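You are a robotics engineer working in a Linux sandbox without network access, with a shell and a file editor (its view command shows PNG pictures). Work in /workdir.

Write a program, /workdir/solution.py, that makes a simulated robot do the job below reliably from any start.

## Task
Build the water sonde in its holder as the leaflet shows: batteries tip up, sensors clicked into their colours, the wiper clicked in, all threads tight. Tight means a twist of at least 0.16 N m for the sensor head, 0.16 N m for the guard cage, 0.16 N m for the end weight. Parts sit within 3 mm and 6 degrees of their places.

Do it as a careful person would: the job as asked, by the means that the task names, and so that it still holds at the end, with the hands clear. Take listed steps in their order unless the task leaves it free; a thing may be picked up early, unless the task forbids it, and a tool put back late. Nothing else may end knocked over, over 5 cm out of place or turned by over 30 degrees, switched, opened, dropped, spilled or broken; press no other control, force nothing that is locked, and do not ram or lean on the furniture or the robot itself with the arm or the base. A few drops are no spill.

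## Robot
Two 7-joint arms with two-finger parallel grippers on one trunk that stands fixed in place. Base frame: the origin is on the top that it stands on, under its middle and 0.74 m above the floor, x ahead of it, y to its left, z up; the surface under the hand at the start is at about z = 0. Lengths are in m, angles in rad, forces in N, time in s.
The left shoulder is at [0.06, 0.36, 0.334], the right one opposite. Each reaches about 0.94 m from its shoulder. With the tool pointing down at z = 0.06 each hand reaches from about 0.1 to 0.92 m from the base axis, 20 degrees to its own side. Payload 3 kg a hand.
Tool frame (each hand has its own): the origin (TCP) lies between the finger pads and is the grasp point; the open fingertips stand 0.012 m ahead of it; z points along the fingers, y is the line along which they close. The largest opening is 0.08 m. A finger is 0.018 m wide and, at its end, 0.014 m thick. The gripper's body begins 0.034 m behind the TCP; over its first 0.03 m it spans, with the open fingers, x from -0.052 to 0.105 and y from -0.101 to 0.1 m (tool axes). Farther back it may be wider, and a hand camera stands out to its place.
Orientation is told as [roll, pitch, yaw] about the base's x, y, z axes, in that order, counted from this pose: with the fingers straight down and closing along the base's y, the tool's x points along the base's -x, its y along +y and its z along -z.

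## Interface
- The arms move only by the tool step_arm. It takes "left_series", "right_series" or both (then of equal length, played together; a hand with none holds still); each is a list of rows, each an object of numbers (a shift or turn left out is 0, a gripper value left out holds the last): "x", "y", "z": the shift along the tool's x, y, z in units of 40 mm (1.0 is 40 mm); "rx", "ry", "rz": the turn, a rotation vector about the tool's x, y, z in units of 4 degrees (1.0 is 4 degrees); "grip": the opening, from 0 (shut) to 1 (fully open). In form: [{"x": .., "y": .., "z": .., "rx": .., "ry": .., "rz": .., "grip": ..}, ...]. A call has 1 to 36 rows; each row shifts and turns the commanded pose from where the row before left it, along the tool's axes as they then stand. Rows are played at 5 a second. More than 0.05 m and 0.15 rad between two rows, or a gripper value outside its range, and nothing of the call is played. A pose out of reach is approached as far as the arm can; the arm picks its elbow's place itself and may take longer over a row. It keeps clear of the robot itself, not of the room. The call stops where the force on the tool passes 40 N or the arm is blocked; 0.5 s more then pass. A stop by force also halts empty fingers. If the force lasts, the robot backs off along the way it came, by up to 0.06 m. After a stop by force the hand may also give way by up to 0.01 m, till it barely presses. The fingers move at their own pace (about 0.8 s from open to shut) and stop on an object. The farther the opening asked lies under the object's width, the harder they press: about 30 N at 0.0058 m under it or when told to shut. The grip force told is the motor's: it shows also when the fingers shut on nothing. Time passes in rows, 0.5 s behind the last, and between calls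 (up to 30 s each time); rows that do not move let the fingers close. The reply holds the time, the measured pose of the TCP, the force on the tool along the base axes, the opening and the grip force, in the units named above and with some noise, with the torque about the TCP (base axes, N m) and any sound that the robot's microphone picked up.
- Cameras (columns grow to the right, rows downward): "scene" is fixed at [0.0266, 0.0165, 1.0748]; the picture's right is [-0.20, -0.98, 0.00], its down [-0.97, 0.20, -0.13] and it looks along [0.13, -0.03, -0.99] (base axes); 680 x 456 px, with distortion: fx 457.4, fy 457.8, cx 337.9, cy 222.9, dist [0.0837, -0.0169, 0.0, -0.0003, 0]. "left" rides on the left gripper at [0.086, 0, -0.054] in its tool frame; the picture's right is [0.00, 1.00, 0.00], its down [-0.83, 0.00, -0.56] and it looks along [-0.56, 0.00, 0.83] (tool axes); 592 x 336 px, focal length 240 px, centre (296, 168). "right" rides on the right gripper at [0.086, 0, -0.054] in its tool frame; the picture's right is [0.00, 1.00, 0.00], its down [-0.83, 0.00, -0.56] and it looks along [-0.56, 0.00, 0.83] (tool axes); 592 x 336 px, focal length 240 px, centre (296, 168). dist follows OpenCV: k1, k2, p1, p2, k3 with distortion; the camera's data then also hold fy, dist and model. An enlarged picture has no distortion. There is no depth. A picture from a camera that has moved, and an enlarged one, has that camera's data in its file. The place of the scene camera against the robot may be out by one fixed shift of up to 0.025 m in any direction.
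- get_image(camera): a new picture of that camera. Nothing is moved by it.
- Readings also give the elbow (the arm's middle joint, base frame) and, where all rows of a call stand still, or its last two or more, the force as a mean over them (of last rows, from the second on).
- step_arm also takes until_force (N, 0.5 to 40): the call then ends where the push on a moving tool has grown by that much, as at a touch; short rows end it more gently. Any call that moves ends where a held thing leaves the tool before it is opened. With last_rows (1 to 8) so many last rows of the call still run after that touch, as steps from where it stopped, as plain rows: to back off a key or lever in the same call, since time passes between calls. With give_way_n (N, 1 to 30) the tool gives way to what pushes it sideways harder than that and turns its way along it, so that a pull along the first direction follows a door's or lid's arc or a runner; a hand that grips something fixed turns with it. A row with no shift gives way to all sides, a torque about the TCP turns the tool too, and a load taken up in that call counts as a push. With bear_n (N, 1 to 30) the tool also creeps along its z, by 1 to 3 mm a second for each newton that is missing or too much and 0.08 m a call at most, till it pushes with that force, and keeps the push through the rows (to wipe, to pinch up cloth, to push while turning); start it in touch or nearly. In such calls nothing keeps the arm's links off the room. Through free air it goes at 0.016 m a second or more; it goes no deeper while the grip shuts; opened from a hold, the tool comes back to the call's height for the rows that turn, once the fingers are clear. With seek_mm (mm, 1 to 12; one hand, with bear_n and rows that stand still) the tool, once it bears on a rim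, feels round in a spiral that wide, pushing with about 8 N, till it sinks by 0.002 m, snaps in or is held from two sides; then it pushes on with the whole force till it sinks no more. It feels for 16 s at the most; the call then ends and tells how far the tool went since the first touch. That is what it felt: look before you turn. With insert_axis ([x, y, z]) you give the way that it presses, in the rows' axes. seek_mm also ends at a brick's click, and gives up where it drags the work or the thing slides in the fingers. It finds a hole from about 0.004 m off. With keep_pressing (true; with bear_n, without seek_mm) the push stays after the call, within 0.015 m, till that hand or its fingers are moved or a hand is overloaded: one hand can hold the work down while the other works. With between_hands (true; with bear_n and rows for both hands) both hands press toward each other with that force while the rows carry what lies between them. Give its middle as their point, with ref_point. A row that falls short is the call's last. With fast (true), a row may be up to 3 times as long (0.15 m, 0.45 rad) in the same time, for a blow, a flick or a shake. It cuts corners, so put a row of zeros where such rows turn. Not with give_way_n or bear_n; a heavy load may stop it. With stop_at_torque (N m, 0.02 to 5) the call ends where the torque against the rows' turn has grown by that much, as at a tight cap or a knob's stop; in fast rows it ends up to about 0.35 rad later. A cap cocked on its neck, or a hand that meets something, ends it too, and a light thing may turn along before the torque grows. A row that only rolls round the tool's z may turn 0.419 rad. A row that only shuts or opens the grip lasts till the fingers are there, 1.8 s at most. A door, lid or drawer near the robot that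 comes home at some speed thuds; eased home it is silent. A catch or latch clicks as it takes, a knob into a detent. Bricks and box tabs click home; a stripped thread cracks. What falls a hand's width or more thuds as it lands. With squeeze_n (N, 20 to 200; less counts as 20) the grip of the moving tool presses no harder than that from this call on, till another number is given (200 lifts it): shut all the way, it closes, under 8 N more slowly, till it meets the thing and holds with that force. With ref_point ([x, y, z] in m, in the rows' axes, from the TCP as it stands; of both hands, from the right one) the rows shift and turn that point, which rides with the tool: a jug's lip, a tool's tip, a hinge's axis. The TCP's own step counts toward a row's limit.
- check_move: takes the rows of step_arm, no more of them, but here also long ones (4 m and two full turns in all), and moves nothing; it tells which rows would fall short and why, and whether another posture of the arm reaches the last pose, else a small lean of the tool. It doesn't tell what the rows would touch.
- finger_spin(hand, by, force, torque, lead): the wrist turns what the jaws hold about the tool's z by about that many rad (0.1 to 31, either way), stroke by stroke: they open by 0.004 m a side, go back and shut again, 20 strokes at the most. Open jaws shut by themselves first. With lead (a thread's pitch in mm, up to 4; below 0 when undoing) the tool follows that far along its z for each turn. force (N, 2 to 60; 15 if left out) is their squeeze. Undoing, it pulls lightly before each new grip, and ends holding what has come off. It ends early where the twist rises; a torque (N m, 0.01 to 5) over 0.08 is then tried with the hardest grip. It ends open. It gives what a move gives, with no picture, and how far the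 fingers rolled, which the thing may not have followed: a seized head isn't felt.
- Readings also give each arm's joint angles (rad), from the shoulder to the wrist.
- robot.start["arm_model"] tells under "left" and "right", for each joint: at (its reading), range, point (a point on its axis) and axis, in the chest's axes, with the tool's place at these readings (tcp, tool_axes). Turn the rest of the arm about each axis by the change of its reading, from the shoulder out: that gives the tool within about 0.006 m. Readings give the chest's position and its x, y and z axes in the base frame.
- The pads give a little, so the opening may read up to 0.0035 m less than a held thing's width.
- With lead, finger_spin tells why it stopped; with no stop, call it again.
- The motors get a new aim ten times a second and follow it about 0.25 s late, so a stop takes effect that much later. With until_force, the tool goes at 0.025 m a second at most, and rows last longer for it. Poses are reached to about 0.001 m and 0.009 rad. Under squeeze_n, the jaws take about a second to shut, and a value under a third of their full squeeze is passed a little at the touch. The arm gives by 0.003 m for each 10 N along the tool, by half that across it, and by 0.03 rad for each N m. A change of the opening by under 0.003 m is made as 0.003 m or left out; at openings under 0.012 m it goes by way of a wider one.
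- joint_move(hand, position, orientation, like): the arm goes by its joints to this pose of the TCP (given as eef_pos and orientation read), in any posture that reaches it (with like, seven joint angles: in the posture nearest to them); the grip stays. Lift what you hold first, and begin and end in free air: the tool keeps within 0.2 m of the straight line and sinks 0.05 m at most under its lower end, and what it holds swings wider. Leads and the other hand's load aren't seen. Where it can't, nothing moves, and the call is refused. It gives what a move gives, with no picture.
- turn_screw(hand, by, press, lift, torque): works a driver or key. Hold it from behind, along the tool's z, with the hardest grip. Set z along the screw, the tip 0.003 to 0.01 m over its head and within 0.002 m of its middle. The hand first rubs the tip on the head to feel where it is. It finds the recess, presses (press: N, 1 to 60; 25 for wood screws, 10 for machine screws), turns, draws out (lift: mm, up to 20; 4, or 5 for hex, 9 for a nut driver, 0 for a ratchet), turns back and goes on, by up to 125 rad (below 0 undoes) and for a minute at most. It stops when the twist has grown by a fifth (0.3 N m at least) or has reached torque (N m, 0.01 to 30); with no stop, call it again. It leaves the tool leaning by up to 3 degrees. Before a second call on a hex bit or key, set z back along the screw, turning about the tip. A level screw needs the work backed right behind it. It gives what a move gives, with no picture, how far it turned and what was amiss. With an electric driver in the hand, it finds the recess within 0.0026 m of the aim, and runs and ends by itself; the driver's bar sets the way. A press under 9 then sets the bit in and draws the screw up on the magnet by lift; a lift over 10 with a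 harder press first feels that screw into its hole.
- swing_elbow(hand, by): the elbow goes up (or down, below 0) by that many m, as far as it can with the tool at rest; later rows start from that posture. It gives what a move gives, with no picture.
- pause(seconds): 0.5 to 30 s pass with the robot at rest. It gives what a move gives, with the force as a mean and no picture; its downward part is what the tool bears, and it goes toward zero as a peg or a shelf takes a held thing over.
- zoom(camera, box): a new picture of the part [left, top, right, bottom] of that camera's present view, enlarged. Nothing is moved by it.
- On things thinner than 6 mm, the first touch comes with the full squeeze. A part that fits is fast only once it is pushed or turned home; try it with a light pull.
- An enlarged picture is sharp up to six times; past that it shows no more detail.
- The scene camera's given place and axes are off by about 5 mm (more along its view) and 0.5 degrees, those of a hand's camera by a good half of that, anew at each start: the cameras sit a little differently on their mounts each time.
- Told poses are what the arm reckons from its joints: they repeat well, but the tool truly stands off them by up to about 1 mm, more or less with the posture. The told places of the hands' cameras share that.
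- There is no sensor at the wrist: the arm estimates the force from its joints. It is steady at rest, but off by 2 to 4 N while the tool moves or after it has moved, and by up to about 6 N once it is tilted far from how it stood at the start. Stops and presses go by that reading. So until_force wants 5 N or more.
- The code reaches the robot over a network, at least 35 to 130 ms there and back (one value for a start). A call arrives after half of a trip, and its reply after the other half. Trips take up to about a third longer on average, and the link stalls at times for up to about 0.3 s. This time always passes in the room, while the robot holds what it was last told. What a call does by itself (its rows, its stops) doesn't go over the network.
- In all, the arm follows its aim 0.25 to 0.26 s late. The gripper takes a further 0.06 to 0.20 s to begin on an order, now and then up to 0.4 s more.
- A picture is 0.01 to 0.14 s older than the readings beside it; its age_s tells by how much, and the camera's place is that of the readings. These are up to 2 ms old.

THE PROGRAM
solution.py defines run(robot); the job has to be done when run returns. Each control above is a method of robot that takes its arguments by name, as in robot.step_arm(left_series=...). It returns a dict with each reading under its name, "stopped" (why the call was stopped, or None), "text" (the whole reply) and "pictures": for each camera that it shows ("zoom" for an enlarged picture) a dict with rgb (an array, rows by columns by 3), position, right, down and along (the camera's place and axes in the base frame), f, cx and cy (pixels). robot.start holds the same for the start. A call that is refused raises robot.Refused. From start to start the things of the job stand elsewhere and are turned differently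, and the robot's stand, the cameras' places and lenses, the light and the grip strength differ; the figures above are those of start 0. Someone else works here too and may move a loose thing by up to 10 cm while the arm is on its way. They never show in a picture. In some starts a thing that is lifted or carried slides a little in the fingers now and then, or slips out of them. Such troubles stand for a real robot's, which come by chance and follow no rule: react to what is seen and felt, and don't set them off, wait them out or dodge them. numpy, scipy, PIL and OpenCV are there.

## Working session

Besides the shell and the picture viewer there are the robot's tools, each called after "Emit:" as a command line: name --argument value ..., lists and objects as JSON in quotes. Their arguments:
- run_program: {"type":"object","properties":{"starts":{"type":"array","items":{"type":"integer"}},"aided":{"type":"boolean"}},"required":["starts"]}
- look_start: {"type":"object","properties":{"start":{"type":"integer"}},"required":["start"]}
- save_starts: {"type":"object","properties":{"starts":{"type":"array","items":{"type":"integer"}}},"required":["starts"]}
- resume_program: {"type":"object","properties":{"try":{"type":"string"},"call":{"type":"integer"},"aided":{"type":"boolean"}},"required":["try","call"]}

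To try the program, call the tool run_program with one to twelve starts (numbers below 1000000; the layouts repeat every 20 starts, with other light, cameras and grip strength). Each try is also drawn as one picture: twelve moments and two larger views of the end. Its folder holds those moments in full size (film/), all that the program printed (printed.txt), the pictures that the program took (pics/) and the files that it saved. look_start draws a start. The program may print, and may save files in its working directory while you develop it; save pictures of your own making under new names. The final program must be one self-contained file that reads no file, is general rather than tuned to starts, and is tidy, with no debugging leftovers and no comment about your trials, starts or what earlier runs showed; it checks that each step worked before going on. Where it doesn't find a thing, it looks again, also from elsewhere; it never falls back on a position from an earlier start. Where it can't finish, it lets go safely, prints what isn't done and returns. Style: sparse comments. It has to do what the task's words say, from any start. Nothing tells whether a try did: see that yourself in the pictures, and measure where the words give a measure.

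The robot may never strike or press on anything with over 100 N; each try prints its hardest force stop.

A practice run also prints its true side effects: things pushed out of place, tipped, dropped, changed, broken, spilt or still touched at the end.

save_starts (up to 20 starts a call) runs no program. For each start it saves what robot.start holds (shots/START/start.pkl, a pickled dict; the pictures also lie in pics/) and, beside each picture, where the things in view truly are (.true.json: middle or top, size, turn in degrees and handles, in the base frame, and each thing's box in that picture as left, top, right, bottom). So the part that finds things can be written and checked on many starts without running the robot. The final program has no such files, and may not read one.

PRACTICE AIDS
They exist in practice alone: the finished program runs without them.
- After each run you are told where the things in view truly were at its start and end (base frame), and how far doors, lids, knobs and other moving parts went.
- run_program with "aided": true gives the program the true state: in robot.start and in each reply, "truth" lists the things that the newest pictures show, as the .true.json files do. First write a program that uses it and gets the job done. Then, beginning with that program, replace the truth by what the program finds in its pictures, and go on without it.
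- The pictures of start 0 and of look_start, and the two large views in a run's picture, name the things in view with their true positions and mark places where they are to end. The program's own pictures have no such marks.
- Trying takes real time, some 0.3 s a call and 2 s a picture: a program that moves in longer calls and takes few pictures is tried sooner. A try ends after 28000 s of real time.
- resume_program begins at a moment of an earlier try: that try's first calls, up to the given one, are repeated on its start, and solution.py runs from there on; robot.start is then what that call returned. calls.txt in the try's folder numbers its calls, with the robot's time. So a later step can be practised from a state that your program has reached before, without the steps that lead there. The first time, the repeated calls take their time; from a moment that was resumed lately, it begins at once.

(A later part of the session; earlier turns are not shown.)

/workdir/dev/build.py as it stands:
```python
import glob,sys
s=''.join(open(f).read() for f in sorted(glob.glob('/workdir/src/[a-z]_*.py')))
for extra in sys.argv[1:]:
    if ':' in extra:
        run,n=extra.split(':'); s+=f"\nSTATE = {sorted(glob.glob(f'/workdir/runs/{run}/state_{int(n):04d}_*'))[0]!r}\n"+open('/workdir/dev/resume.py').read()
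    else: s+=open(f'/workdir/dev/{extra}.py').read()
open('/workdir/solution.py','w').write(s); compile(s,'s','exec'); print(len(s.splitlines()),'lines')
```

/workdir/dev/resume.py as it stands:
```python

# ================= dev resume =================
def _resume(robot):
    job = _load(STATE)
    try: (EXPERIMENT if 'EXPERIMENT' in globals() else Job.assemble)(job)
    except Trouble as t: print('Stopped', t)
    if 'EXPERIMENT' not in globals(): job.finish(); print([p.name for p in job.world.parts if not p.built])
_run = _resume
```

```bash
cd /workdir && python3 dev/build.py hooks x_drop && cat dev/lg.sh && cat dev/hooks.py | head -120
```

```text
2202 lines
#!/bin/bash
# lg.sh run from-pattern lines : compact log
f=/workdir/runs/$1/log.txt
n=$(grep -n -m1 "$2" $f | cut -d: -f1)
tail -n +$n $f | python3 -c "
import sys,re
run=[]
for l in sys.stdin:
    m=re.search(r'step_arm 1  p.* Mz (\S+) q7',l)
    if m: run.append(m.group(1)); continue
    if run: print('      steps Mz',*run); run=[]
    l=re.sub(r'\s+',' ',l); l=re.sub(r'\((left|right) hand\): ','',l); l=l.replace('was asked; the commanded pose now','').replace('step_arm ','').replace(\"{'until_force': \",'uf').replace(\"{'stop_at_torque': \",'tq').replace('the torque grew by the amount asked; the','TORQUE')
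    l=re.sub(r' cpu \S+','',l)
    print(l[:${4:-170}])
" | grep -v "${5:-^$}" | head -${3:-60}


# ================= dev hooks =================
import pickle, time, functools, traceback
np.set_printoptions(precision=1, suppress=True, linewidth=200)
_LOG = open('log.txt', 'w'); _FITS = open('fits.pkl', 'wb'); _S = dict(n=0, depth=0, truth=None, pic=0, job=None)
_KN = {'battery housing':HOUSING,'green battery':BATTERY,'drying capsule':CAPSULE,'sensor head':HEAD,'acidity sensor':SENSORS[0],'conductivity sensor':SENSORS[1],'oxygen sensor':SENSORS[2],'turbidity sensor':SENSORS[3],'wiper':WIPER,'guard cage':CAGE,'end weight':WEIGHT}
def _log(*a):
    j = _S['job']; print(f"[{_S['n']} {j.link.readings['clock'] if j else 0:.0f}s]", *a, file=_LOG, flush=True)
_call = Link.call
def _spy(self, control, **a):
    try: r = _call(self, control, **a)
    except Refused as e: _log('REFUSED', control, str(e)[:200], np.array(a.get('position', 0)) * 1e3, np.array(a.get('like', 0))); raise
    _S['n'] += 1
    if control == 'zoom': _S['truth'] = r.get('truth'); _S['pic'] += 1
    elif control != 'pause':
        h = a.get('hand') or ('left' if 'left_series' in a else 'right')
        rows = a.get(h + '_series', [])
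        if r['stopped'] or r.get('heard') or any('rz' in x and len(x) == 1 and x['rz'] > 0 for x in rows) or control == 'finger_spin':
            _log('   ', h[0], control, len(rows), {k: v for k, v in a.items() if k in ('until_force','seek_mm','stop_at_torque')} or '', 'p', np.array(r[h+'_eef_pos'])*1e3, 'F', np.array(r[h+'_force']), 'Mz', r[h+'_moment'][2], 'q7', r[h+'_joint angles'][6], 'w', r[h+'_width'], 'g', r[h+'_grip_force'], (r['stopped'] or '').replace('the force on the tool changed by as much as','TOUCH').replace('stopped in ','')[:60], r.get('heard') or '', r.get('fingers rolled', ''))
    return r
Link.call = _spy
def _terr(kind, pose):
    T = [x for x in _S['truth'] or [] if _KN.get(x['name']) is kind]
    if not T: return ''
    m = pose(kind.middle); x = min(T, key=lambda x: norm(m - x['centre']))
    return f"err {(m - x['centre'])*1e3} tilt {np.degrees(angle(pose.axis, Z)):.1f}/{x['tilt']} yaw {np.degrees(pose.yaw):.0f}/{x['yaw']:.0f}"
def _kname(kind): return next((k for k, v in _KN.items() if v is kind), 'holder')
_fit = fit_edges
def fit_edges(views, kind, pose, slack, frame=None, **k):
    r = _fit(views, kind, pose, slack, frame, **k)
    if not _S.get('quiet'):
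        _log('  fit', _S['pic'], _kname(kind), f'{r[1]:.2f} moved', (r[0](kind.middle) - pose(kind.middle))*1e3, _terr(kind, r[0])); _dump(views, kind, pose, r[0])
    else: _S['quiet'].append(round(r[1], 2))
    return r
def _dump(views, kind, before, after, **k):
    names = {id(kk.bodies): n for n, kk in _KN.items()}
    pickle.dump(dict(pic=_S['pic'], kind=_kname(kind), before=(before.p, before.r), after=(after.p, after.r), truth=_S['truth'], **k,
        views=[(v.eye.p, v.eye.r, v.f, v.centre, [([(type(s).__name__, s.centre, s.half) for s in so], p.p, p.r) for so, p in v.screens]) for v in views]), _FITS); _FITS.flush()
_held = fit_held
def fit_held(views, kind, tool, b):
    _S['quiet'] = [0]
    try: h = _held(views, kind, tool, b)
    finally: sh = _S.pop('quiet')[1:]
    _log('  held', _S['pic'], _kname(kind), sh[0], max(sh), sh.index(max(sh)), 'hold', h.p*1e3, 'd', (h.p - b.p)*1e3, 'deg', np.degrees(rotvec(h.r @ b.r.T)), _terr(kind, tool @ h))
    _dump(views, kind, tool @ b, tool @ h, tool=(tool.p, tool.r))
    return h
def _wrap(cls, name, show=None):
    f = getattr(cls, name)
    @functools.wraps(f)
    def g(self, *a, **k):
        t = time.process_time(); arg = ' '.join(getattr(x, 'name', '') for x in a).strip()
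        if show is None: _log(name, arg)
        try: r = f(self, *a, **k)
        except Trouble as e:
            if not getattr(e, 'seen', 0): _log('!! TROUBLE in', name, ':', e); e.seen = 1
            raise
        if show: _log(' ', name, arg, show(r), f'cpu {time.process_time()-t:.1f}')
        return r
    setattr(cls, name, g)
def _way(w): return f"{w.arm.name} end {w.end.p*1e3} yaw {np.degrees(np.arctan2(-w.end.r[1,0],-w.end.r[0,0])):.0f} cost {w.cost:.2f} q {w.q}"
for _n in 'build search survey calibrate hand_over screw unscrew finish put_down find_on_thread'.split(): _wrap(Job, _n)
_wrap(Job, 'touch_top', lambda r: f'high {r*1e3:.1f}')
for _n in 'fetch insert'.split(): _wrap(Job, _n, False)
_wrap(Job, 'plan_pick', lambda r: _way(r[0]) + str(r[1]))
_wrap(Job, 'plan_strokes', lambda r: _way(r[0]) + f' sweep {r[1]:.1f}')
_wrap(Job, 'plan_handover', lambda r: _way(r[1]) + f' giver {r[0]}')
_wrap(World, 'best', lambda r: f'{r[0]:.2f} ' + ('' if r[1] is None else f'{r[1].p*1e3} up {r[1].axis[2]:.0f}'))
_measure = World.measure
def _m(self, view, part):
    _S['quiet'] = [0]; before = part.pose
    try: pose = _measure(self, view, part)
    finally: sh = _S.pop('quiet')[1:]
    if pose is None: _log('  measure', _S['pic'], part.name, 'NONE', max(sh, default=0))
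    else:
        _log('  best', part.name, '1.00', pose.p * 1e3, 'up', round(pose.axis[2]))
        _log('  fit', _S['pic'], _kname(part.kind), f'{max(sh):.2f} moved', (pose(part.kind.middle) - before(part.kind.middle)) * 1e3, _terr(part.kind, pose))
    _dump([view], part.kind, before, pose or before)
    return pose
World.measure = _m
_init = Job.__init__
def _i(self, robot): _init(self, robot); _S['job'] = self
Job.__init__ = _i
_prep = Job.prepare
def _p(self):
    _prep(self)
    pickle.dump(([(None if t.pose is None else (t.pose.p, t.pose.r), t.kind.length, t.name) for t in self.world.things], self.link.model, [a.q for a in self.arms]), open('world.pkl', 'wb'))
Job.prepare = _p
_KINDS = [HOLDER, HOUSING, CAPSULE, BATTERY, HEAD, *SENSORS, WIPER, CAGE, WEIGHT, *BLOCKS, LEAFLET]
_CLS = {c.__name__: c for c in (Pose, Thing, World, Way, Arm, Link, Chain, View, Job)}
class _P(pickle.Pickler):
    def persistent_id(self, o):
        if isinstance(o, Kind): return ('kind', [k is o for k in _KINDS].index(True))
        if isinstance(o, type) and o in _CLS.values(): return ('cls', o.__name__)
        if o is _S.get('robot'): return ('robot', 0) if o is not None else None
        if o is _S['job'].link.readings: return ('readings', 0)
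class _U(pickle.Unpickler):
    def persistent_load(self, i): return {'kind': lambda: _KINDS[i[1]], 'cls': lambda: _CLS[i[1]], 'robot': lambda: _S['robot'], 'readings': lambda: _S['robot'].start}[i[0]]()
def _save(tag):
    j = _S['job']; rgb = {k: (v.rgb, v.hidden) for k, v in j.link.cameras.items()}
    for v in j.link.cameras.values(): v.rgb, v.hidden = np.zeros(v.rgb.shape, 'u1')[:1, :1], None
    _P(open(f"state_{_S['n']:04d}_{tag.replace(' ', '_')}.pkl", 'wb')).dump((j, {k: v[0].shape for k, v in rgb.items()}))
    for k, v in j.link.cameras.items(): v.rgb, v.hidden = rgb[k]
def _load(path):
    j, shapes = _U(open(path, 'rb')).load(); _S['job'] = j; _S['n'] = int(path.split('state_')[1][:4])
    for k, v in j.link.cameras.items(): v.rgb = np.zeros(shapes[k], 'u1')
    return j
def _saving(name):
    f = getattr(Job, name)
    def g(self, *a, **k):
        _save(name + '_' + next(x.name for x in a if isinstance(x, Thing))); return f(self, *a, **k)
    setattr(Job, name, g)
for _n in ('build', 'insert', 'screw'): _saving(_n)
_run = run
def run(robot):
    _S['robot'] = robot
    try: _run(robot)
    except Exception: _log(traceback.format_exc()); raise
    finally: _log('END cpu', round(time.process_time()))
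```

Emit:
run_program --starts '[300,301,302,303,304,305,306,307]' --aided true

```text
start 300: the program ran to its end; ended at 1604 s after 913 calls; force stops 1, the hardest at 40 N; side effects: none; picture: runs/038_start300/film.png
truly, at the start (base frame, m): battery housing middle [0.11, 0.22, 0.037], turned -62.0 degrees; green battery middle [0.226, 0.195, 0.025], turned -17.0 degrees; green battery middle [0.426, -0.026, 0.025], turned -160.0 degrees; green battery middle [0.451, 0.222, 0.025], turned -110.0 degrees; green battery middle [0.374, 0.037, 0.025], turned -11.0 degrees; drying capsule middle [0.266, 0.25, 0.036], turned -89.0 degrees; sensor head middle [0.126, 0.12, 0.029], turned -100.0 degrees; acidity sensor middle [0.345, -0.163, 0.032], turned -118.0 degrees; conductivity sensor middle [0.374, -0.229, 0.036], turned -118.0 degrees; oxygen sensor middle [0.324, -0.203, 0.04], turned -118.0 degrees; turbidity sensor middle [0.394, -0.189, 0.044], turned -118.0 degrees; wiper middle [0.2, -0.373, 0.006], turned 138.0 degrees; guard cage middle [0.134, 0.018, 0.029], turned 8.0 degrees; end weight middle [0.357, 0.116, 0.01], turned -92.0 degrees; leaflet middle [0.584, -0.036, 0.133], turned -93.0 degrees; sample bottle middle [0.66, -0.42, 0.068], turned -107.0 degrees
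truly, at the end (base frame, m): battery housing middle [0.28, 0.0, 0.045], turned -89.0 degrees; green battery middle [0.281, -0.015, 0.073], turned -123.0 degrees; sensor head middle [0.28, 0.0, 0.099], turned -163.0 degrees; acidity sensor middle [0.264, -0.005, 0.144], turned -115.0 degrees; conductivity sensor middle [0.285, -0.016, 0.148], turned 32.0 degrees; oxygen sensor middle [0.296, 0.004, 0.152], turned -76.0 degrees; turbidity sensor middle [0.275, 0.016, 0.156], turned -68.0 degrees; wiper middle [0.161, -0.403, 0.006], turned 103.0 degrees; guard cage middle [0.127, 0.017, 0.029], turned 98.0 degrees; end weight middle [0.357, 0.116, 0.01], turned -92.0 degrees
drops {'wiper': 'lift', 'white sensor': 'carry', 'guard cage': 'lift'}
Trying again: the white sensor left the left hand.
Trying again: no hand can get at the white sensor.
Trying again: the wiper left the left hand.
Trying again: the fingers missed the wiper.
Trying again: the fingers missed the wiper.
Trying again: the fingers missed the wiper.
Trying again: the fingers missed the wiper.
Trying again: no hand can get at the wiper.
Trying again: the wiper is not where it was.
Trying again: no hand can get at the wiper.
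Trying again: no hand can get at the wiper.
Trying again: no hand can get at the wiper.
Stopped: the wiper could not be fitted.
Not done: wiper, guard cage, end weight.

start 301: the program ran to its end; ended at 1192 s after 661 calls; force stops 0; side effects: none; picture: runs/038_start301/film.png
truly, at the start (base frame, m): battery housing middle [0.382, 0.078, 0.037], turned -158.0 degrees; green battery middle [0.361, 0.345, 0.025], turned -70.0 degrees; green battery middle [0.468, -0.167, 0.025], turned -174.0 degrees; green battery middle [0.348, 0.295, 0.025], turned 109.0 degrees; green battery middle [0.315, 0.11, 0.025], turned -42.0 degrees; drying capsule middle [0.501, 0.137, 0.036], turned -87.0 degrees; sensor head middle [0.248, -0.107, 0.029], turned 7.0 degrees; acidity sensor middle [0.353, -0.271, 0.032], turned -96.0 degrees; conductivity sensor middle [0.404, -0.322, 0.036], turned -96.0 degrees; oxygen sensor middle [0.348, -0.316, 0.04], turned -96.0 degrees; turbidity sensor middle [0.408, -0.277, 0.044], turned -96.0 degrees; wiper middle [0.438, -0.533, 0.006], turned -71.0 degrees; guard cage middle [0.168, -0.222, 0.029], turned -164.0 degrees; end weight middle [0.511, -0.336, 0.01], turned -59.0 degrees; leaflet middle [0.69, -0.131, 0.133], turned -86.0 degrees; cell block middle [0.498, 0.182, 0.012], turned -87.0 degrees
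truly, at the end (base frame, m): battery housing middle [0.38, -0.1, 0.045], turned -179.0 degrees; sensor head middle [0.38, -0.1, 0.099], turned 31.0 degrees; acidity sensor middle [0.394, -0.092, 0.144], turned 170.0 degrees; conductivity sensor middle [0.371, -0.086, 0.148], turned -21.0 degrees; oxygen sensor middle [0.366, -0.109, 0.152], turned 10.0 degrees; turbidity sensor middle [0.388, -0.114, 0.156], turned 114.0 degrees; wiper middle [0.38, -0.1, 0.164], turned -150.0 degrees; guard cage middle [0.38, -0.1, 0.165], turned 76.0 degrees; end weight middle [0.38, -0.1, 0.218], turned -28.0 degrees
drops {'drying capsule': 'lift', 'sensor head': 'lift', 'red sensor': 'over'}
Trying again: the drying capsule left the right hand.
Trying again: the sensor head does not go in.
Trying again: the red sensor left the left hand.
The sonde is built.

start 302: the program ran to its end; ended at 1574 s after 840 calls; force stops 1, the hardest at 40 N; side effects: none; picture: runs/038_start302/film.png
truly, at the start (base frame, m): battery housing middle [0.409, 0.059, 0.037], turned -65.0 degrees; green battery middle [0.134, 0.111, 0.025], turned 10.0 degrees; green battery middle [0.307, 0.175, 0.025], turned -96.0 degrees; green battery middle [0.34, 0.133, 0.025], turned -35.0 degrees; green battery middle [0.403, 0.159, 0.025], turned 26.0 degrees; drying capsule middle [0.297, 0.32, 0.036], turned -97.0 degrees; sensor head middle [0.106, 0.189, 0.029], turned 84.0 degrees; acidity sensor middle [0.249, -0.183, 0.032], turned -100.0 degrees; conductivity sensor middle [0.296, -0.237, 0.036], turned -100.0 degrees; oxygen sensor middle [0.241, -0.227, 0.04], turned -100.0 degrees; turbidity sensor middle [0.304, -0.193, 0.044], turned -100.0 degrees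; wiper middle [0.275, -0.348, 0.006], turned -89.0 degrees; guard cage middle [0.405, -0.124, 0.029], turned 94.0 degrees; end weight middle [0.108, 0.045, 0.01], turned -169.0 degrees; sample bottle middle [0.66, -0.37, 0.068], turned -107.0 degrees; sample bottle middle [0.648, -0.45, 0.068], turned -77.0 degrees
truly, at the end (base frame, m): battery housing middle [0.28, 0.05, 0.045], turned -90.0 degrees; sensor head middle [0.28, 0.05, 0.099], turned 14.0 degrees; acidity sensor middle [0.296, 0.054, 0.144], turned 65.0 degrees; conductivity sensor middle [0.276, 0.066, 0.148], turned 4.0 degrees; oxygen sensor middle [0.264, 0.046, 0.152], turned 20.0 degrees; turbidity sensor middle [0.309, -0.14, 0.039], turned -167.0 degrees; wiper middle [0.275, -0.348, 0.006], turned -89.0 degrees; guard cage middle [0.405, -0.124, 0.029], turned 94.0 degrees; end weight middle [0.108, 0.045, 0.01], turned -169.0 degrees
drops {'white sensor': 'carry', 'battery': 'lift', 'drying capsule': 'lift'}
Trying again: the drying capsule left the right hand.
Trying again: the battery left the right hand.
Trying again: the white sensor left the left hand.
Trying again: the white sensor is not where it was.
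Trying again: the white sensor is not where it was.
Trying again: the white sensor is not where it was.
Trying again: the white sensor is not where it was.
Trying again: the white sensor is not where it was.
Trying again: the white sensor is not where it was.
Trying again: the right arm finds no way.
Trying again: the white sensor is not where it was.
Trying again: the white sensor is not where it was.
Stopped: the white sensor could not be fitted.
Not done: white sensor, wiper, guard cage, end weight.

start 303: the program ran to its end; ended at 1355 s after 704 calls; force stops 0; side effects: none; picture: runs/038_start303/film.png
truly, at the start (base frame, m): battery housing middle [0.458, 0.075, 0.037], turned -113.0 degrees; green battery middle [0.403, 0.292, 0.025], turned 9.0 degrees; green battery middle [0.447, -0.016, 0.025], turned -96.0 degrees; green battery middle [0.098, 0.181, 0.025], turned 22.0 degrees; green battery middle [0.441, 0.239, 0.025], turned 147.0 degrees; drying capsule middle [0.28, 0.191, 0.036], turned -108.0 degrees; sensor head middle [0.161, 0.045, 0.029], turned -3.0 degrees; acidity sensor middle [0.248, -0.279, 0.032], turned -102.0 degrees; conductivity sensor middle [0.294, -0.335, 0.036], turned -102.0 degrees; oxygen sensor middle [0.239, -0.323, 0.04], turned -102.0 degrees; turbidity sensor middle [0.303, -0.291, 0.044], turned -102.0 degrees; wiper middle [0.354, -0.137, 0.006], turned -73.0 degrees; guard cage middle [0.412, -0.289, 0.029], turned -127.0 degrees; end weight middle [0.17, -0.158, 0.01], turned 32.0 degrees; sample bottle middle [0.71, -0.42, 0.068], turned -107.0 degrees; sample bottle middle [0.698, -0.5, 0.068], turned -77.0 degrees
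truly, at the end (base frame, m): battery housing middle [0.33, 0.0, 0.045], turned -89.0 degrees; sensor head middle [0.33, 0.0, 0.099], turned -29.0 degrees; acidity sensor middle [0.345, -0.008, 0.144], turned -130.0 degrees; conductivity sensor middle [0.338, 0.014, 0.148], turned -26.0 degrees; oxygen sensor middle [0.316, 0.008, 0.152], turned 34.0 degrees; turbidity sensor middle [0.322, -0.015, 0.156], turned 152.0 degrees; wiper middle [0.33, 0.0, 0.164], turned 151.0 degrees; guard cage middle [0.33, 0.0, 0.165], turned -52.0 degrees; end weight middle [0.33, 0.0, 0.218], turned 48.0 degrees
drops {'wiper': 'lift', 'red sensor': 'lift', 'white sensor': 'lift'}
Trying again: the red sensor left the left hand.
Trying again: the white sensor left the left hand.
Trying again: the wiper left the right hand.
Trying again: something is in the way to the guard cage.
Trying again: the guard cage is not where it was.
The sonde is built.

start 304: the program ran to its end; ended at 1412 s after 766 calls; force stops 0; side effects: none; picture: runs/038_start304/film.png
truly, at the start (base frame, m): battery housing middle [0.253, 0.283, 0.037], turned 44.0 degrees; green battery middle [0.569, 0.1, 0.025], turned -74.0 degrees; green battery middle [0.462, 0.01, 0.025], turned 38.0 degrees; green battery middle [0.419, -0.057, 0.025], turned 53.0 degrees; green battery middle [0.114, 0.177, 0.025], turned -6.0 degrees; drying capsule middle [0.374, 0.072, 0.036], turned -99.0 degrees; sensor head middle [0.519, -0.149, 0.029], turned -112.0 degrees; acidity sensor middle [0.306, -0.438, 0.032], turned -72.0 degrees; conductivity sensor middle [0.373, -0.463, 0.036], turned -72.0 degrees; oxygen sensor middle [0.32, -0.48, 0.04], turned -72.0 degrees; turbidity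 sensor middle [0.359, -0.42, 0.044], turned -72.0 degrees; wiper middle [0.5, -0.471, 0.006], turned 111.0 degrees; guard cage middle [0.339, -0.319, 0.029], turned -106.0 degrees; end weight middle [0.196, -0.189, 0.01], turned 101.0 degrees; leaflet middle [0.673, -0.187, 0.133], turned -89.0 degrees; sensor block middle [0.347, -0.471, 0.015], turned -72.0 degrees
truly, at the end (base frame, m): battery housing middle [0.38, -0.15, 0.045], turned 1.0 degrees; sensor head middle [0.38, -0.15, 0.099], turned -135.0 degrees; acidity sensor middle [0.369, -0.162, 0.144], turned -72.0 degrees; conductivity sensor middle [0.392, -0.162, 0.148], turned -26.0 degrees; oxygen sensor middle [0.392, -0.139, 0.152], turned -132.0 degrees; turbidity sensor middle [0.369, -0.139, 0.156], turned -12.0 degrees; wiper middle [0.38, -0.15, 0.164], turned -137.0 degrees; guard cage middle [0.38, -0.15, 0.165], turned -162.0 degrees; end weight middle [0.38, -0.15, 0.218], turned 148.0 degrees
drops {'battery': 'lift', 'guard cage': 'lift', 'wiper': 'lift'}
Trying again: the battery left the left hand.
Trying again: the wiper left the right hand.
Trying again: the guard cage left the left hand.
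Trying again: the guard cage has its plain end down.
The sonde is built.

start 305: the program ran to its end; ended at 1200 s after 651 calls; force stops 0; side effects: none; picture: runs/038_start305/film.png
truly, at the start (base frame, m): battery housing middle [0.364, 0.329, 0.037], turned -157.0 degrees; green battery middle [0.399, 0.557, 0.025], turned 156.0 degrees; green battery middle [0.411, 0.254, 0.025], turned -157.0 degrees; green battery middle [0.482, 0.215, 0.025], turned -100.0 degrees; green battery middle [0.162, 0.495, 0.025], turned -36.0 degrees; drying capsule middle [0.505, 0.406, 0.036], turned -82.0 degrees; sensor head middle [0.312, 0.044, 0.029], turned 70.0 degrees; acidity sensor middle [0.371, -0.045, 0.032], turned -106.0 degrees; conductivity sensor middle [0.412, -0.103, 0.036], turned -106.0 degrees; oxygen sensor middle [0.358, -0.088, 0.04], turned -106.0 degrees; turbidity sensor middle [0.424, -0.06, 0.044], turned -106.0 degrees; wiper middle [0.208, 0.072, 0.006], turned -132.0 degrees; guard cage middle [0.274, -0.293, 0.029], turned 117.0 degrees; end weight middle [0.252, -0.075, 0.01], turned 128.0 degrees; sample bottle middle [0.76, -0.27, 0.068], turned -107.0 degrees; cell block middle [0.499, 0.451, 0.012], turned -82.0 degrees
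truly, at the end (base frame, m): battery housing middle [0.38, 0.15, 0.045], turned -180.0 degrees; green battery middle [0.38, 0.134, 0.073], turned -174.0 degrees; drying capsule middle [0.38, 0.15, 0.079], turned -154.0 degrees; sensor head middle [0.38, 0.15, 0.099], turned 45.0 degrees; acidity sensor middle [0.391, 0.161, 0.144], turned 75.0 degrees; conductivity sensor middle [0.368, 0.161, 0.148], turned 44.0 degrees; oxygen sensor middle [0.368, 0.138, 0.152], turned 13.0 degrees; wiper middle [0.38, 0.15, 0.164], turned -136.0 degrees; guard cage middle [0.38, 0.15, 0.165], turned 165.0 degrees; end weight middle [0.38, 0.15, 0.218], turned 157.0 degrees
drops {'drying capsule': 'lift', 'sensor head': 'over', 'battery housing': 'carry'}
Trying again: the battery housing left the right hand.
Trying again: the drying capsule left the left hand.
Trying again: the sensor head left the right hand.
The sonde is built.

start 306: the program ran to its end; ended at 1719 s after 877 calls; force stops 0; side effects: none; picture: runs/038_start306/film.png
truly, at the start (base frame, m): battery housing middle [0.439, 0.156, 0.037], turned -44.0 degrees; green battery middle [0.226, 0.023, 0.025], turned 81.0 degrees; green battery middle [0.17, 0.327, 0.025], turned 172.0 degrees; green battery middle [0.294, 0.107, 0.025], turned 131.0 degrees; green battery middle [0.109, 0.186, 0.025], turned 100.0 degrees; drying capsule middle [0.318, 0.172, 0.036], turned -82.0 degrees; sensor head middle [0.177, -0.04, 0.029], turned 56.0 degrees; acidity sensor middle [0.347, -0.21, 0.032], turned -59.0 degrees; conductivity sensor middle [0.418, -0.22, 0.036], turned -59.0 degrees; oxygen sensor middle [0.37, -0.248, 0.04], turned -59.0 degrees; turbidity sensor middle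 [0.395, -0.181, 0.044], turned -59.0 degrees; wiper middle [0.215, -0.19, 0.006], turned -47.0 degrees; guard cage middle [0.439, 0.036, 0.029], turned -53.0 degrees; end weight middle [0.424, -0.077, 0.01], turned 106.0 degrees; leaflet middle [0.637, 0.011, 0.133], turned -91.0 degrees; cell block middle [0.312, 0.216, 0.012], turned -82.0 degrees
truly, at the end (base frame, m): battery housing middle [0.33, 0.0, 0.045], turned 1.0 degrees; sensor head middle [0.33, 0.0, 0.099], turned 62.0 degrees; acidity sensor middle [0.338, 0.015, 0.144], turned -71.0 degrees; conductivity sensor middle [0.315, 0.008, 0.148], turned 48.0 degrees; oxygen sensor middle [0.322, -0.015, 0.152], turned -163.0 degrees; turbidity sensor middle [0.345, -0.008, 0.156], turned -117.0 degrees; wiper middle [0.33, 0.0, 0.164], turned 64.0 degrees; guard cage middle [0.33, 0.0, 0.165], turned 151.0 degrees; end weight middle [0.33, 0.0, 0.218], turned 137.0 degrees
drops {'wiper': 'lift', 'white sensor': 'lift', 'battery housing': 'lift'}
Trying again: the battery housing left the right hand.
Trying again: the white sensor left the left hand.
Trying again: the wiper is not where it was.
Trying again: the wiper left the left hand.
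Trying again: the guard cage has its plain end down.
The sonde is built.

start 307: the program ran to its end; ended at 1999 s after 1058 calls; force stops 0; side effects: none; picture: runs/038_start307/film.png
truly, at the start (base frame, m): battery housing middle [0.496, 0.12, 0.037], turned -33.0 degrees; green battery middle [0.205, 0.166, 0.025], turned -88.0 degrees; green battery middle [0.27, 0.369, 0.025], turned 8.0 degrees; green battery middle [0.206, -0.006, 0.025], turned 108.0 degrees; green battery middle [0.259, 0.042, 0.025], turned -102.0 degrees; drying capsule middle [0.481, 0.259, 0.036], turned -103.0 degrees; sensor head middle [0.299, 0.177, 0.029], turned 1.0 degrees; acidity sensor middle [0.294, -0.142, 0.032], turned -89.0 degrees; conductivity sensor middle [0.351, -0.186, 0.036], turned -89.0 degrees; oxygen sensor middle [0.295, -0.187, 0.04], turned -89.0 degrees; turbidity sensor middle [0.35, -0.141, 0.044], turned -89.0 degrees; wiper middle [0.287, -0.007, 0.006], turned 136.0 degrees; guard cage middle [0.406, -0.044, 0.029], turned 22.0 degrees; end weight middle [0.211, -0.335, 0.01], turned 53.0 degrees; sample bottle middle [0.76, -0.37, 0.068], turned -107.0 degrees; cell block middle [0.492, 0.303, 0.012], turned -103.0 degrees
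truly, at the end (base frame, m): battery housing middle [0.38, 0.05, 0.045], turned 1.0 degrees; drying capsule middle [0.38, 0.05, 0.079], turned -143.0 degrees; sensor head middle [0.38, 0.05, 0.099], turned -14.0 degrees; acidity sensor middle [0.396, 0.046, 0.144], turned -133.0 degrees; conductivity sensor middle [0.384, 0.066, 0.148], turned 61.0 degrees; turbidity sensor middle [0.376, 0.034, 0.156], turned 123.0 degrees; wiper middle [0.38, 0.05, 0.164], turned -14.0 degrees; guard cage middle [0.38, 0.05, 0.165], turned -52.0 degrees; end weight middle [0.38, 0.05, 0.218], turned -10.0 degrees
drops {'drying capsule': 'lift', 'white sensor': 'lift', 'battery housing': 'lift'}
Trying again: the battery housing left the right hand.
Trying again: the drying capsule left the left hand.
Trying again: the white sensor left the left hand.
Trying again: the white sensor is not where it was.
Trying again: the white sensor is not where it was.
Trying again: the white sensor is not where it was.
Trying again: the white sensor is not where it was.
Trying again: the white sensor is not where it was.
Trying again: the white sensor does not go in.
Trying again: the guard cage has its plain end down.
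The sonde is built.
```

```bash
cd /workdir && dev/lg.sh 038_start300 "DROP wiper" 110 190; echo; dev/lg.sh 038_start302 "DROP white" 70 190
```

```text
[569 969s] DROP wiper lift [ 213.4 -360.9 104.7] 
[571 972s] !! TROUBLE in fetch : the wiper left the left hand 
[573 975s] find_on_thread wiper 
[573 975s] search wiper 
[581 991s] best wiper 0.68 [ 165.1 -413.8 4.8] up 0 
[581 991s] plan_pick wiper right end [ 219. -360.4 16. ] yaw -4 cost 6.08 q [-0. -0. 0. 2.8 0. 1.2 0. ](0.0, (0, 45, -55), 0.02) 
[585 1002s] best wiper 1.00 [ 162.8 -413.8 4.8] up 0 
[585 1002s] fit 98 wiper 0.63 moved [-2.6 0.2 0. ] err [-0.7 0.8 -0.1] tilt 88.7/88 yaw 141/142 
[588 1010s] !! TROUBLE in fetch : the fingers missed the wiper 
[590 1014s] find_on_thread wiper 
[590 1014s] search wiper 
[590 1014s] survey 
[630 1069s] best block 0.95 [ 354.7 -215.1 0. ] up 1 
[630 1069s] best block 0.95 [264.8 295.1 0. ] up 1 
[630 1069s] best guard cage 0.56 [175.6 22.7 29. ] up 0 
[630 1069s] best end weight 0.90 [366.5 116.9 0. ] up 1 
[630 1069s] best wiper 0.65 [ 152.3 -408.2 4.8] up 0 
[630 1069s] best guard cage 0.59 [94.2 13.8 29. ] up 0 
[630 1069s] plan_pick wiper left end [ 204.3 -370.9 16.1] yaw 36 cost 4.67 q [ 1.3 0.8 -0.1 1.5 1.1 0.9 1.1](0.0, (0, 42, 0), 0.02) 
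[638 1114s] best wiper 1.00 [ 148.2 -410.7 4.8] up 0 
[638 1114s] fit 115 wiper 0.61 moved [-4. -2.6 0. ] err [ 0.4 0.6 -0.1] tilt 88.7/88 yaw 126/126 
[638 1114s] plan_pick wiper right end [ 214.2 -373.2 16. ] yaw -19 cost 5.57 q [-0.2 -0.1 0. 2.8 0.1 1.2 0. ](0.0, (0, 45, -55), 0.02) 
[646 1134s] best wiper 1.00 [ 147.2 -411.4 4.8] up 0 
[646 1134s] fit 116 wiper 0.60 moved [-0.9 -0.7 0. ] err [-0.5 -0.1 -0.1] tilt 88.7/88 yaw 126/126 
[649 1142s] !! TROUBLE in fetch : the fingers missed the wiper 
[650 1144s] r 2 p [ 214. -374.2 17.5] F [-0.4 -3.5 -2.5] Mz -0.12 q7 0.079 w 0.0413 g 0.0 row 1 the force on the tool passed its limit a 
[652 1147s] find_on_thread wiper 
[652 1147s] search wiper 
[655 1154s] best wiper 0.70 [ 137.7 -413. 4.8] up 0 
[655 1154s] plan_pick wiper right end [ 207.5 -383.1 16. ] yaw -26 cost 6.00 q [-0.3 -0.1 0. 2.9 0.1 1.1 0.1](0.0, (0, 45, -55), 0.02) 
[658 1163s] best wiper 1.00 [ 137. -412.3 4.8] up 0 
[658 1163s] fit 118 wiper 0.63 moved [-0.2 -0.1 0. ] err [-0.5 -0.2 -0.1] tilt 88.7/88 yaw 118/119 
[661 1171s] !! TROUBLE in fetch : the fingers missed the wiper 
[663 1175s] find_on_thread wiper 
[663 1175s] search wiper 
[663 1175s] survey 
[739 1269s] best block 0.94 [ 348.8 -214.3 0. ] up 1 
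[739 1269s] best block 0.96 [265.1 296.4 0. ] up 1 
[739 1269s] best guard cage 0.54 [92.9 12.9 29. ] up 0 
[739 1269s] best end weight 0.91 [366.5 116.6 0. ] up 1 
[739 1269s] best wiper 0.61 [ 129.9 -412.2 4.8] up 0 
[739 1269s] best guard cage 0.54 [92.9 12.9 29. ] up 0 
[739 1269s] best wiper 0.61 [ 129.9 -412.2 4.8] up 0 
[739 1269s] plan_pick wiper right end [ 203.4 -393.6 16. ] yaw -35 cost 6.09 q [-0.5 -0.1 0. 2.9 0.1 1.1 0.1](0.0, (0, 45, -55), 0.02) 
[742 1304s] best wiper 1.00 [ 124.6 -414.6 4.8] up 0 
[742 1304s] fit 151 wiper 0.59 moved [-4.9 -3.2 0. ] err [ 0. -0.3 -0.1] tilt 88.7/88 yaw 109/110 
[745 1312s] !! TROUBLE in fetch : the fingers missed the wiper 
[747 1316s] find_on_thread wiper 
[747 1316s] search wiper 
[750 1322s] best wiper 0.67 [ 117.1 -409.7 4.8] up 0 
[750 1322s] !! TROUBLE in plan_pick : no hand can get at the wiper 
[750 1322s] find_on_thread wiper 
[750 1322s] search wiper 
[750 1322s] survey 
[825 1424s] best block 0.96 [ 349.3 -214. 0. ] up 1 
[825 1424s] best block 0.96 [264.7 296.3 0. ] up 1 
[825 1424s] best guard cage 0.57 [78.3 9.5 29. ] up 0 
[825 1424s] best end weight 0.91 [367.3 116.4 0. ] up 1 
[825 1424s] best wiper 0.63 [ 197.8 -393.3 94. ] up -1 
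[825 1424s] best guard cage 0.61 [173.9 26.5 29. ] up 0 
[825 1424s] plan_pick wiper right end [ 200.7 -403.3 76.1] yaw 106 cost 3.65 q [-1. -0.2 0.1 2.8 0.3 1.5 -3. ](0.007, (0, -58, 0), 0.02) 
[829 1459s] measure 185 wiper NONE 0 
[829 1459s] !! TROUBLE in fetch : the wiper is not where it was 
[829 1459s] find_on_thread wiper 
[829 1459s] search wiper 
[832 1463s] best wiper 0.65 [ 116.6 -412.7 4.8] up 0 
[832 1463s] !! TROUBLE in plan_pick : no hand can get at the wiper 
[832 1463s] find_on_thread wiper 
[832 1463s] search wiper 
[832 1463s] survey 
[908 1561s] best block 0.96 [ 349.1 -214.7 0. ] up 1 
[908 1561s] best block 0.96 [264.8 295.7 0. ] up 1 
[908 1561s] best guard cage 0.60 [175.6 23.3 29. ] up 0 
[908 1561s] best end weight 0.92 [366.5 117.1 0. ] up 1 
[908 1561s] best wiper 0.61 [ 116.4 -409.6 4.8] up 0 
[908 1561s] best guard cage 0.60 [175.6 23.3 29. ] up 0 
[908 1561s] best wiper 0.61 [ 116.4 -409.6 4.8] up 0 
[908 1561s] !! TROUBLE in plan_pick : no hand can get at the wiper 
[908 1561s] find_on_thread wiper 
[908 1561s] search wiper 
[911 1595s] best wiper 0.66 [ 116.2 -409.5 4.8] up 0 
[911 1595s] !! TROUBLE in plan_pick : no hand can get at the wiper 
[911 1595s] !! TROUBLE in build : the wiper could not be fitted 
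[911 1595s] finish 
[913 1604s] END 

[493 924s] DROP white sensor carry [ 307.2 -137.4 217.6] 
[494 925s] l 3 p [ 307.1 -137.4 217.5] F [ 0.8 -0.2 -0.1] Mz -0.05 q7 0.045 w 0.0171 g 0.0 thud 
[495 926s] !! TROUBLE in insert : the white sensor left the left hand 
[495 926s] find_on_thread white sensor 
[495 926s] search white sensor 
[503 943s] best white sensor 0.74 [ 311.2 -247.8 35. ] up 0 
[503 943s] plan_pick white sensor left end [ 314.1 -228. 42.2] yaw 82 cost 1.66 q [ 0.6 0.6 0.7 1.8 -0.5 0.8 -3.4](0.0, (0, 0, 0), 0.02) 
[512 969s] measure 70 white sensor NONE 0.38 
[512 969s] !! TROUBLE in fetch : the white sensor is not where it was 
[512 969s] find_on_thread white sensor 
[512 969s] search white sensor 
[512 969s] survey 
[548 1018s] best block 0.97 [302.8 364. 0. ] up 1 
[548 1018s] best block 0.79 [ 269.5 -232.8 0. ] up 1 
[548 1018s] best guard cage 0.85 [400.4 -74. 29. ] up 0 
[548 1018s] best end weight 0.80 [109.6 49. 0. ] up 1 
[548 1018s] best white sensor 0.76 [355.8 431.4 29. ] up 0 
[548 1018s] best wiper 0.74 [ 324. -343.2 4.8] up 0 
[548 1018s] plan_pick white sensor right end [352.9 409.8 37.8] yaw -97 cost 1.58 q [ 1. 1.1 0.4 1. -0.4 0.9 -3.2](0.0, (0, 12, 0), 0.02) 
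[552 1054s] measure 87 white sensor NONE 0.4 
[552 1054s] !! TROUBLE in fetch : the white sensor is not where it was 
[552 1054s] find_on_thread white sensor 
[552 1054s] search white sensor 
[561 1074s] best white sensor 0.74 [341.2 281.3 29. ] up 0 
[561 1074s] plan_pick white sensor right end [342.3 301.3 36.1] yaw 87 cost 1.31 q [ 1.2 0.8 -0. 1.5 0. 0.9 -0.4](0.0, (0, 0, 0), 0.02) 
[570 1099s] measure 89 white sensor NONE 0.38 
[570 1099s] !! TROUBLE in fetch : the white sensor is not where it was 
[570 1099s] find_on_thread white sensor 
[570 1099s] search white sensor 
[570 1099s] survey 
[648 1197s] best block 0.95 [304.7 363.3 0. ] up 1 
[648 1197s] best block 0.82 [ 268.7 -231.1 0. ] up 1 
[648 1197s] best guard cage 0.88 [402. -73.7 29. ] up 0 
[648 1197s] best end weight 0.77 [111.1 51.4 0. ] up 1 
[648 1197s] best white sensor 0.76 [ 322.7 -170.7 35. ] up 0 
[648 1197s] best wiper 0.76 [ 323.3 -345.9 4.8] up 0 
[648 1197s] plan_pick white sensor left end [ 319.2 -190.4 42.2] yaw -100 cost 1.31 q [ 1.1 0.4 0. 2. -0. 0.7 -0.6](0.0, (0, 0, 0), 0.02) 
[656 1244s] measure 122 white sensor NONE 0.35 
[656 1244s] !! TROUBLE in fetch : the white sensor is not where it was 
[656 1244s] find_on_thread white sensor 
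[656 1244s] search white sensor 
[664 1261s] best white sensor 0.71 [ 327.4 -160.5 35. ] up 0 
[664 1261s] plan_pick white sensor left end [ 322.6 -181.8 43.8] yaw -103 cost 1.45 q [ 1.2 0.5 -0. 1.9 -0.1 0.9 -0.6](0.0, (0, 12, 0), 0.02) 
[672 1283s] best white sensor 1.00 [ 320.6 -177.1 5. ] up 1 
[672 1283s] fit 124 turbidity sensor 0.48 moved [ 1.7 21. 8.5] err [ 11.6 -37.1 4.5] tilt 0.0/0 yaw 0/-167 
[672 1283s] plan_pick white sensor left end [ 320.6 -174.1 78. ] yaw -90 cost 0.19 q [ 1.1 0.3 0. 2. 0. 0.8 -0.5](0.003, (0, 0, 0), 0.02) 
[675 1287s] measure 125 white sensor NONE 0.41 
[675 1287s] !! TROUBLE in fetch : the white sensor is not where it was 
[675 1287s] find_on_thread white sensor 
[675 1287s] search white sensor 
[675 1287s] survey 
[747 1371s] best block 0.97 [301.2 366. 0. ] up 1 
[747 1371s] best block 0.82 [ 269.1 -229.3 0. ] up 1 
[747 1371s] best guard cage 0.88 [401.7 -73.7 29. ] up 0 
[747 1371s] best end weight 0.81 [110.2 43.3 0. ] up 1 
[747 1371s] best white sensor 0.76 [344.9 344.2 29. ] up 0 
[747 1371s] best wiper 0.79 [ 322.8 -344.2 4.8] up 0 
[747 1371s] plan_pick white sensor right end [346.9 364.1 36.1] yaw 84 cost 1.27 q [ 1.2 1. -0. 1. 0. 1.1 -0.3](0.0, (0, 0, 0), 0.02) 
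[751 1406s] measure 158 white sensor NONE 0.33 
[751 1406s] !! TROUBLE in fetch : the white sensor is not where it was 
[751 1406s] find_on_thread white sensor 
[751 1406s] search white sensor 
[751 1406s] !! TROUBLE in search : the right arm finds no way 
[751 1406s] find_on_thread white sensor 
[751 1406s] search white sensor 
[751 1406s] survey 
[813 1483s] best block 0.97 [303.9 363.6 0. ] up 1 
[813 1483s] best block 0.82 [ 268.7 -230.7 0. ] up 1 
[813 1483s] best guard cage 0.87 [400.8 -73.7 29. ] up 0 
[813 1483s] best end weight 0.82 [111. 43.2 0. ] up 1 
```

```bash
cd /workdir && dev/lg.sh 038_start307 "DROP white" 90 190; cat dev/f17.py; ls runs/038_start302/pics | tail -5
```

```text
[466 869s] DROP white sensor lift [ 347.3 -139.8 122.9] 
[468 872s] !! TROUBLE in fetch : the white sensor left the left hand 
[470 874s] find_on_thread white sensor 
[470 874s] search white sensor 
[478 891s] best white sensor 0.71 [ 320.9 -129.4 5. ] up 1 
[478 891s] plan_pick white sensor left end [ 323.5 -127.9 78. ] yaw -150 cost 0.37 q [ 1.1 0.2 -0. 2.2 0. 0.7 -1.5](0.003, (0, 0, 0), 0.02) 
[486 908s] measure 68 white sensor NONE 0.35 
[486 908s] !! TROUBLE in fetch : the white sensor is not where it was 
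[486 908s] find_on_thread white sensor 
[486 908s] search white sensor 
[486 908s] survey 
[522 955s] best block 0.90 [ 323.7 -185.6 0. ] up 1 
[522 955s] best block 0.89 [489.9 301.1 0. ] up 1 
[522 955s] best guard cage 0.90 [ 569.2 -269.4 29. ] up 0 
[522 955s] best end weight 0.92 [ 213.3 -335.4 0. ] up 1 
[522 955s] best white sensor 0.74 [ 365.1 -111.5 29. ] up 0 
[522 955s] best wiper 0.74 [ 615.8 -437.8 4.8] up 0 
[522 955s] plan_pick white sensor left end [ 365.1 -131.5 36.1] yaw -90 cost 1.31 q [ 1. 0.4 0. 2.1 -0. 0.6 -0.6](0.0, (0, 0, 0), 0.02) 
[530 1004s] measure 85 white sensor NONE 0.36 
[530 1004s] !! TROUBLE in fetch : the white sensor is not where it was 
[530 1004s] find_on_thread white sensor 
[530 1004s] search white sensor 
[538 1022s] best white sensor 0.72 [ 284.1 -125. 29. ] up 0 
[538 1022s] plan_pick white sensor left end [ 284.1 -145. 36.1] yaw -90 cost 1.31 q [ 1.2 0.3 0. 2.2 -0. 0.6 -0.4](0.0, (0, 0, 0), 0.02) 
[546 1048s] measure 87 white sensor NONE 0.38 
[546 1048s] !! TROUBLE in fetch : the white sensor is not where it was 
[546 1048s] find_on_thread white sensor 
[546 1048s] search white sensor 
[546 1048s] survey 
[618 1140s] best block 0.93 [490.7 301.2 0. ] up 1 
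[618 1140s] best block 0.90 [ 324.9 -187.7 0. ] up 1 
[618 1140s] best guard cage 0.90 [ 569.5 -269.3 29. ] up 0 
[618 1140s] best end weight 0.97 [ 213.5 -336. 0. ] up 1 
[618 1140s] best white sensor 0.90 [ 353.2 -132.2 5. ] up 1 
[618 1140s] best wiper 0.75 [ 615. -435.5 4.8] up 0 
[618 1140s] plan_pick white sensor left end [ 355.3 -130.1 78. ] yaw -135 cost 0.37 q [ 1. 0.3 0. 2.1 -0. 0.7 -1.3](0.003, (0, 0, 0), 0.02) 
[626 1184s] measure 120 white sensor NONE 0.43 
[626 1184s] !! TROUBLE in fetch : the white sensor is not where it was 
[626 1184s] find_on_thread white sensor 
[626 1184s] search white sensor 
[634 1202s] best white sensor 0.72 [ 368.2 -106.5 35. ] up 0 
[634 1202s] plan_pick white sensor left end [ 368.2 -128.3 43.8] yaw -90 cost 1.46 q [ 1.1 0.4 -0. 2. -0.1 0.9 -0.5](0.0, (0, 12, 0), 0.02) 
[642 1233s] best white sensor 1.00 [ 354. -133.5 5. ] up 1 
[642 1233s] fit 122 turbidity sensor 0.51 moved [-14.2 11.5 8.5] err [ 2. 4.5 -0.5] tilt 0.0/9 yaw 0/-101 
[642 1233s] plan_pick white sensor left end [ 353.2 -130.6 78. ] yaw -75 cost 0.29 q [ 1. 0.3 0. 2.1 -0. 0.7 -0.3](0.003, (0, 0, 0), 0.02) 
[645 1237s] measure 123 white sensor NONE 0.44 
[645 1237s] !! TROUBLE in fetch : the white sensor is not where it was 
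[645 1237s] find_on_thread white sensor 
[645 1237s] search white sensor 
[645 1237s] survey 
[717 1324s] best block 0.94 [492.6 300. 0. ] up 1 
[717 1324s] best block 0.93 [ 325.7 -184. 0. ] up 1 
[717 1324s] best guard cage 0.90 [ 480.5 -233.6 29. ] up 0 
[717 1324s] best end weight 0.94 [ 215.1 -335.5 0. ] up 1 
[717 1324s] best white sensor 0.85 [ 351.5 -137. 5. ] up 1 
[717 1324s] best wiper 0.75 [ 615.1 -437.2 4.8] up 0 
[717 1324s] plan_pick white sensor left end [ 354.4 -136.3 78. ] yaw -165 cost 0.37 q [ 1. 0.3 -0. 2.1 0. 0.7 -1.8](0.003, (0, 0, 0), 0.02) 
[725 1370s] best white sensor 1.00 [ 365.8 -105.4 35. ] up 0 
[725 1370s] fit 156 turbidity sensor 0.54 moved [14.7 -6.9 -8.5] err [14.2 -5.9 -9. ] tilt 90.0/9 yaw 1/-101 
[725 1370s] plan_pick white sensor left end [ 366. -127.3 43.8] yaw -89 cost 1.41 q [ 1.1 0.4 -0. 2. -0.1 0.9 -0.5](0.0, (0, 12, 0), 0.02) 
[728 1385s] best white sensor 1.00 [ 351.7 -140. 5. ] up 1 
[728 1385s] fit 157 turbidity sensor 0.56 moved [-14.5 3.8 8.5] err [-0.3 -2. -0.5] tilt 0.0/9 yaw 0/-101 
[728 1385s] plan_pick white sensor left end [ 352.5 -137.1 78. ] yaw -105 cost 0.29 q [ 1. 0.3 0. 2.1 -0. 0.7 -0.8](0.003, (0, 0, 0), 0.02) 
[731 1389s] best white sensor 1.00 [ 351.9 -139.5 5. ] up 1 
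[731 1389s] fit 158 turbidity sensor 0.64 moved [0.2 0.6 0. ] err [-0.1 -1.5 -0.5] tilt 0.0/9 yaw 0/-101 
[738 1404s] held 159 turbidity sensor 0.57 0.69 7 hold [-2.4 0.1 72.9] d [ 0.6 0.1 -0.1] deg [-0.1 0.4 -0. ] err [-0.9 1.3 0.9] tilt 0.3/9 yaw 122/133 
[738 1404s] fit 159 sensor head 0.76 moved [-0.1 -0.2 0. ] err [ 0.5 -0.3 0.4] tilt 0.0/0 yaw -13/-13 
[741 1409s] held 160 turbidity sensor 0.6 0.73 12 hold [-3.2 0.5 74. ] d [-0.2 0.5 1. ] deg [-0.2 -0.1 0. ] err [-1. 1.4 -0.7] tilt 0.7/9 yaw 122/133 
[741 1409s] fit 160 sensor head 0.86 moved [-0.5 0.1 0. ] err [ 0. -0.2 0.4] tilt 0.0/0 yaw -14/-13 
[746 1414s] l 7 uf8} p [377.4 31.4 201.5] F [0.1 1.8 1. ] Mz 0.11 q7 -3.367 w 0.0112 g 30.1 row 5 TOUCH  l 
[748 1415s] held 161 turbidity sensor 0.58 0.73 14 hold [-4.5 0.5 72.9] d [-1.5 0.5 -0.1] deg [-0.2 -1.1 0. ] err [-0.7 1.1 -0.1] tilt 0.9/10 yaw 121/132 
[748 1415s] fit 161 sensor head 0.89 moved [0.1 0.3 0. ] err [0.1 0.1 0.4] tilt 0.0/0 yaw -14/-13 
[753 1421s] l 8 uf8} p [377.8 30.3 201. ] F [0. 0.1 2.1] Mz 0.22 q7 -3.367 w 0.0112 g 29.9 row 6 TOUCH  l 
[757 1425s] l 8 uf8} p [378.8 29.8 200.8] F [-0.8 1.3 0.4] Mz 0.34 q7 -3.367 w 0.0112 g 30.6 row 6 TOUCH  l 
[760 1429s] l 7 uf8} p [377.2 32.7 200.5] F [-0.3 1.9 0.5] Mz 0.17 q7 -3.36 w 0.0112 g 30.3 row 5 TOUCH  l 
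[763 1432s] l 8 uf8} p [376.2 30.6 200.3] F [-0.5 2.6 1.5] Mz 0.13 q7 -3.365 w 0.0112 g 29.9 row 4 TOUCH  l 
[766 1435s] l 7 uf8} p [379.5 32.8 200.1] F [0.3 0.8 1. ] Mz 0.07 q7 -3.372 w 0.0112 g 30.0 row 5 TOUCH  l 
[771 1440s] l 7 uf8} p [381.1 26.6 199.5] F [-0.7 1.5 1.1] Mz 0.07 q7 -3.367 w 0.0112 g 30.2 row 6 TOUCH  l 
[777 1446s] l 7 uf8} p [375.2 35.4 200.5] F [0.4 0.3 2.1] Mz 0.05 q7 -3.372 w 0.0112 g 29.8 row 5 TOUCH  l 
[778 1447s] !! TROUBLE in insert : the white sensor does not go in 
[782 1451s] held 162 turbidity sensor 0.17 0.66 9 hold [-17. 0.6 75.7] d [-14. 0.6 2.7] deg [ -0.3 -10.5 0. ] err [-2.6 4.6 -3.9] tilt 10.2/15 yaw 121/133 
[782 1451s] fit 162 sensor head 0.78 moved [-0.3 -0.2 -0. ] err [-0.2 -0.1 0.4] tilt 0.0/0 yaw -14/-14 
[785 1456s] held 163 turbidity sensor 0.35 0.72 9 hold [-9.6 -0.1 71.5] d [-6.6 -0.1 -1.5] deg [ 0. -5.2 -0. ] err [-1. 0.7 0. ] tilt 5.3/5 yaw 121/133 
[785 1456s] fit 163 sensor head 0.86 moved [0.1 0.3 0. ] err [-0.1 0.2 0.4] tilt 0.0/0 yaw -15/-14 
[790 1461s] l 10 uf8} p [377.5 31.3 200.3] F [0.2 0.4 0.4] Mz 0.13 q7 -3.426 w 0.0112 g 30.0 row 8 TOUCH  l 
[792 1462s] held 164 turbidity sensor 0.32 0.75 9 hold [-17.8 -0. 75.5] d [-14.8 -0. 2.5] deg [ 0. -10.8 -0. ] err [-2.4 4.4 -4.7] tilt 5.5/11 yaw 120/132 
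[792 1462s] fit 164 sensor head 0.87 moved [-0.1 0.2 0. ] err [-0.2 0.4 0.4] tilt 0.0/0 yaw -15/-14 
[800 1476s] l 13 uf8} p [375.3 29.8 207.9] F [0.6 0.6 1.2] Mz 0.13 q7 -3.121 w 0.0 g 22.7 row 11 TOUCH  
[801 1479s] l 12 uf28} p [375.7 28.2 206.6] F [-3.9 3.2 26.6] Mz 0.15 q7 -3.112 w 0.0 g 22.4 snap 
[802 1480s] touch_top white sensor high 0.3 
exec(open('/workdir/dev/replay.py').read())
ims=[]
for a in sys.argv[1:]:
    run,pic,hand=a.split(':'); r=Rec(run); rec=next(x for x in r.R if x['pic']==int(pic))
    v=views_of(rec)[0]; v.tint=r.tint[{'l':'left','r':'right'}[hand]]; im=v.rgb[...,::-1].copy(); draw(im,v,KN[rec['kind']],Pose(*rec['after'])); ims+=[im,classes(v)]
sheet(ims,2,0.8)
876_zoom.png
885_zoom.json
885_zoom.png
895_zoom.json
895_zoom.png
```

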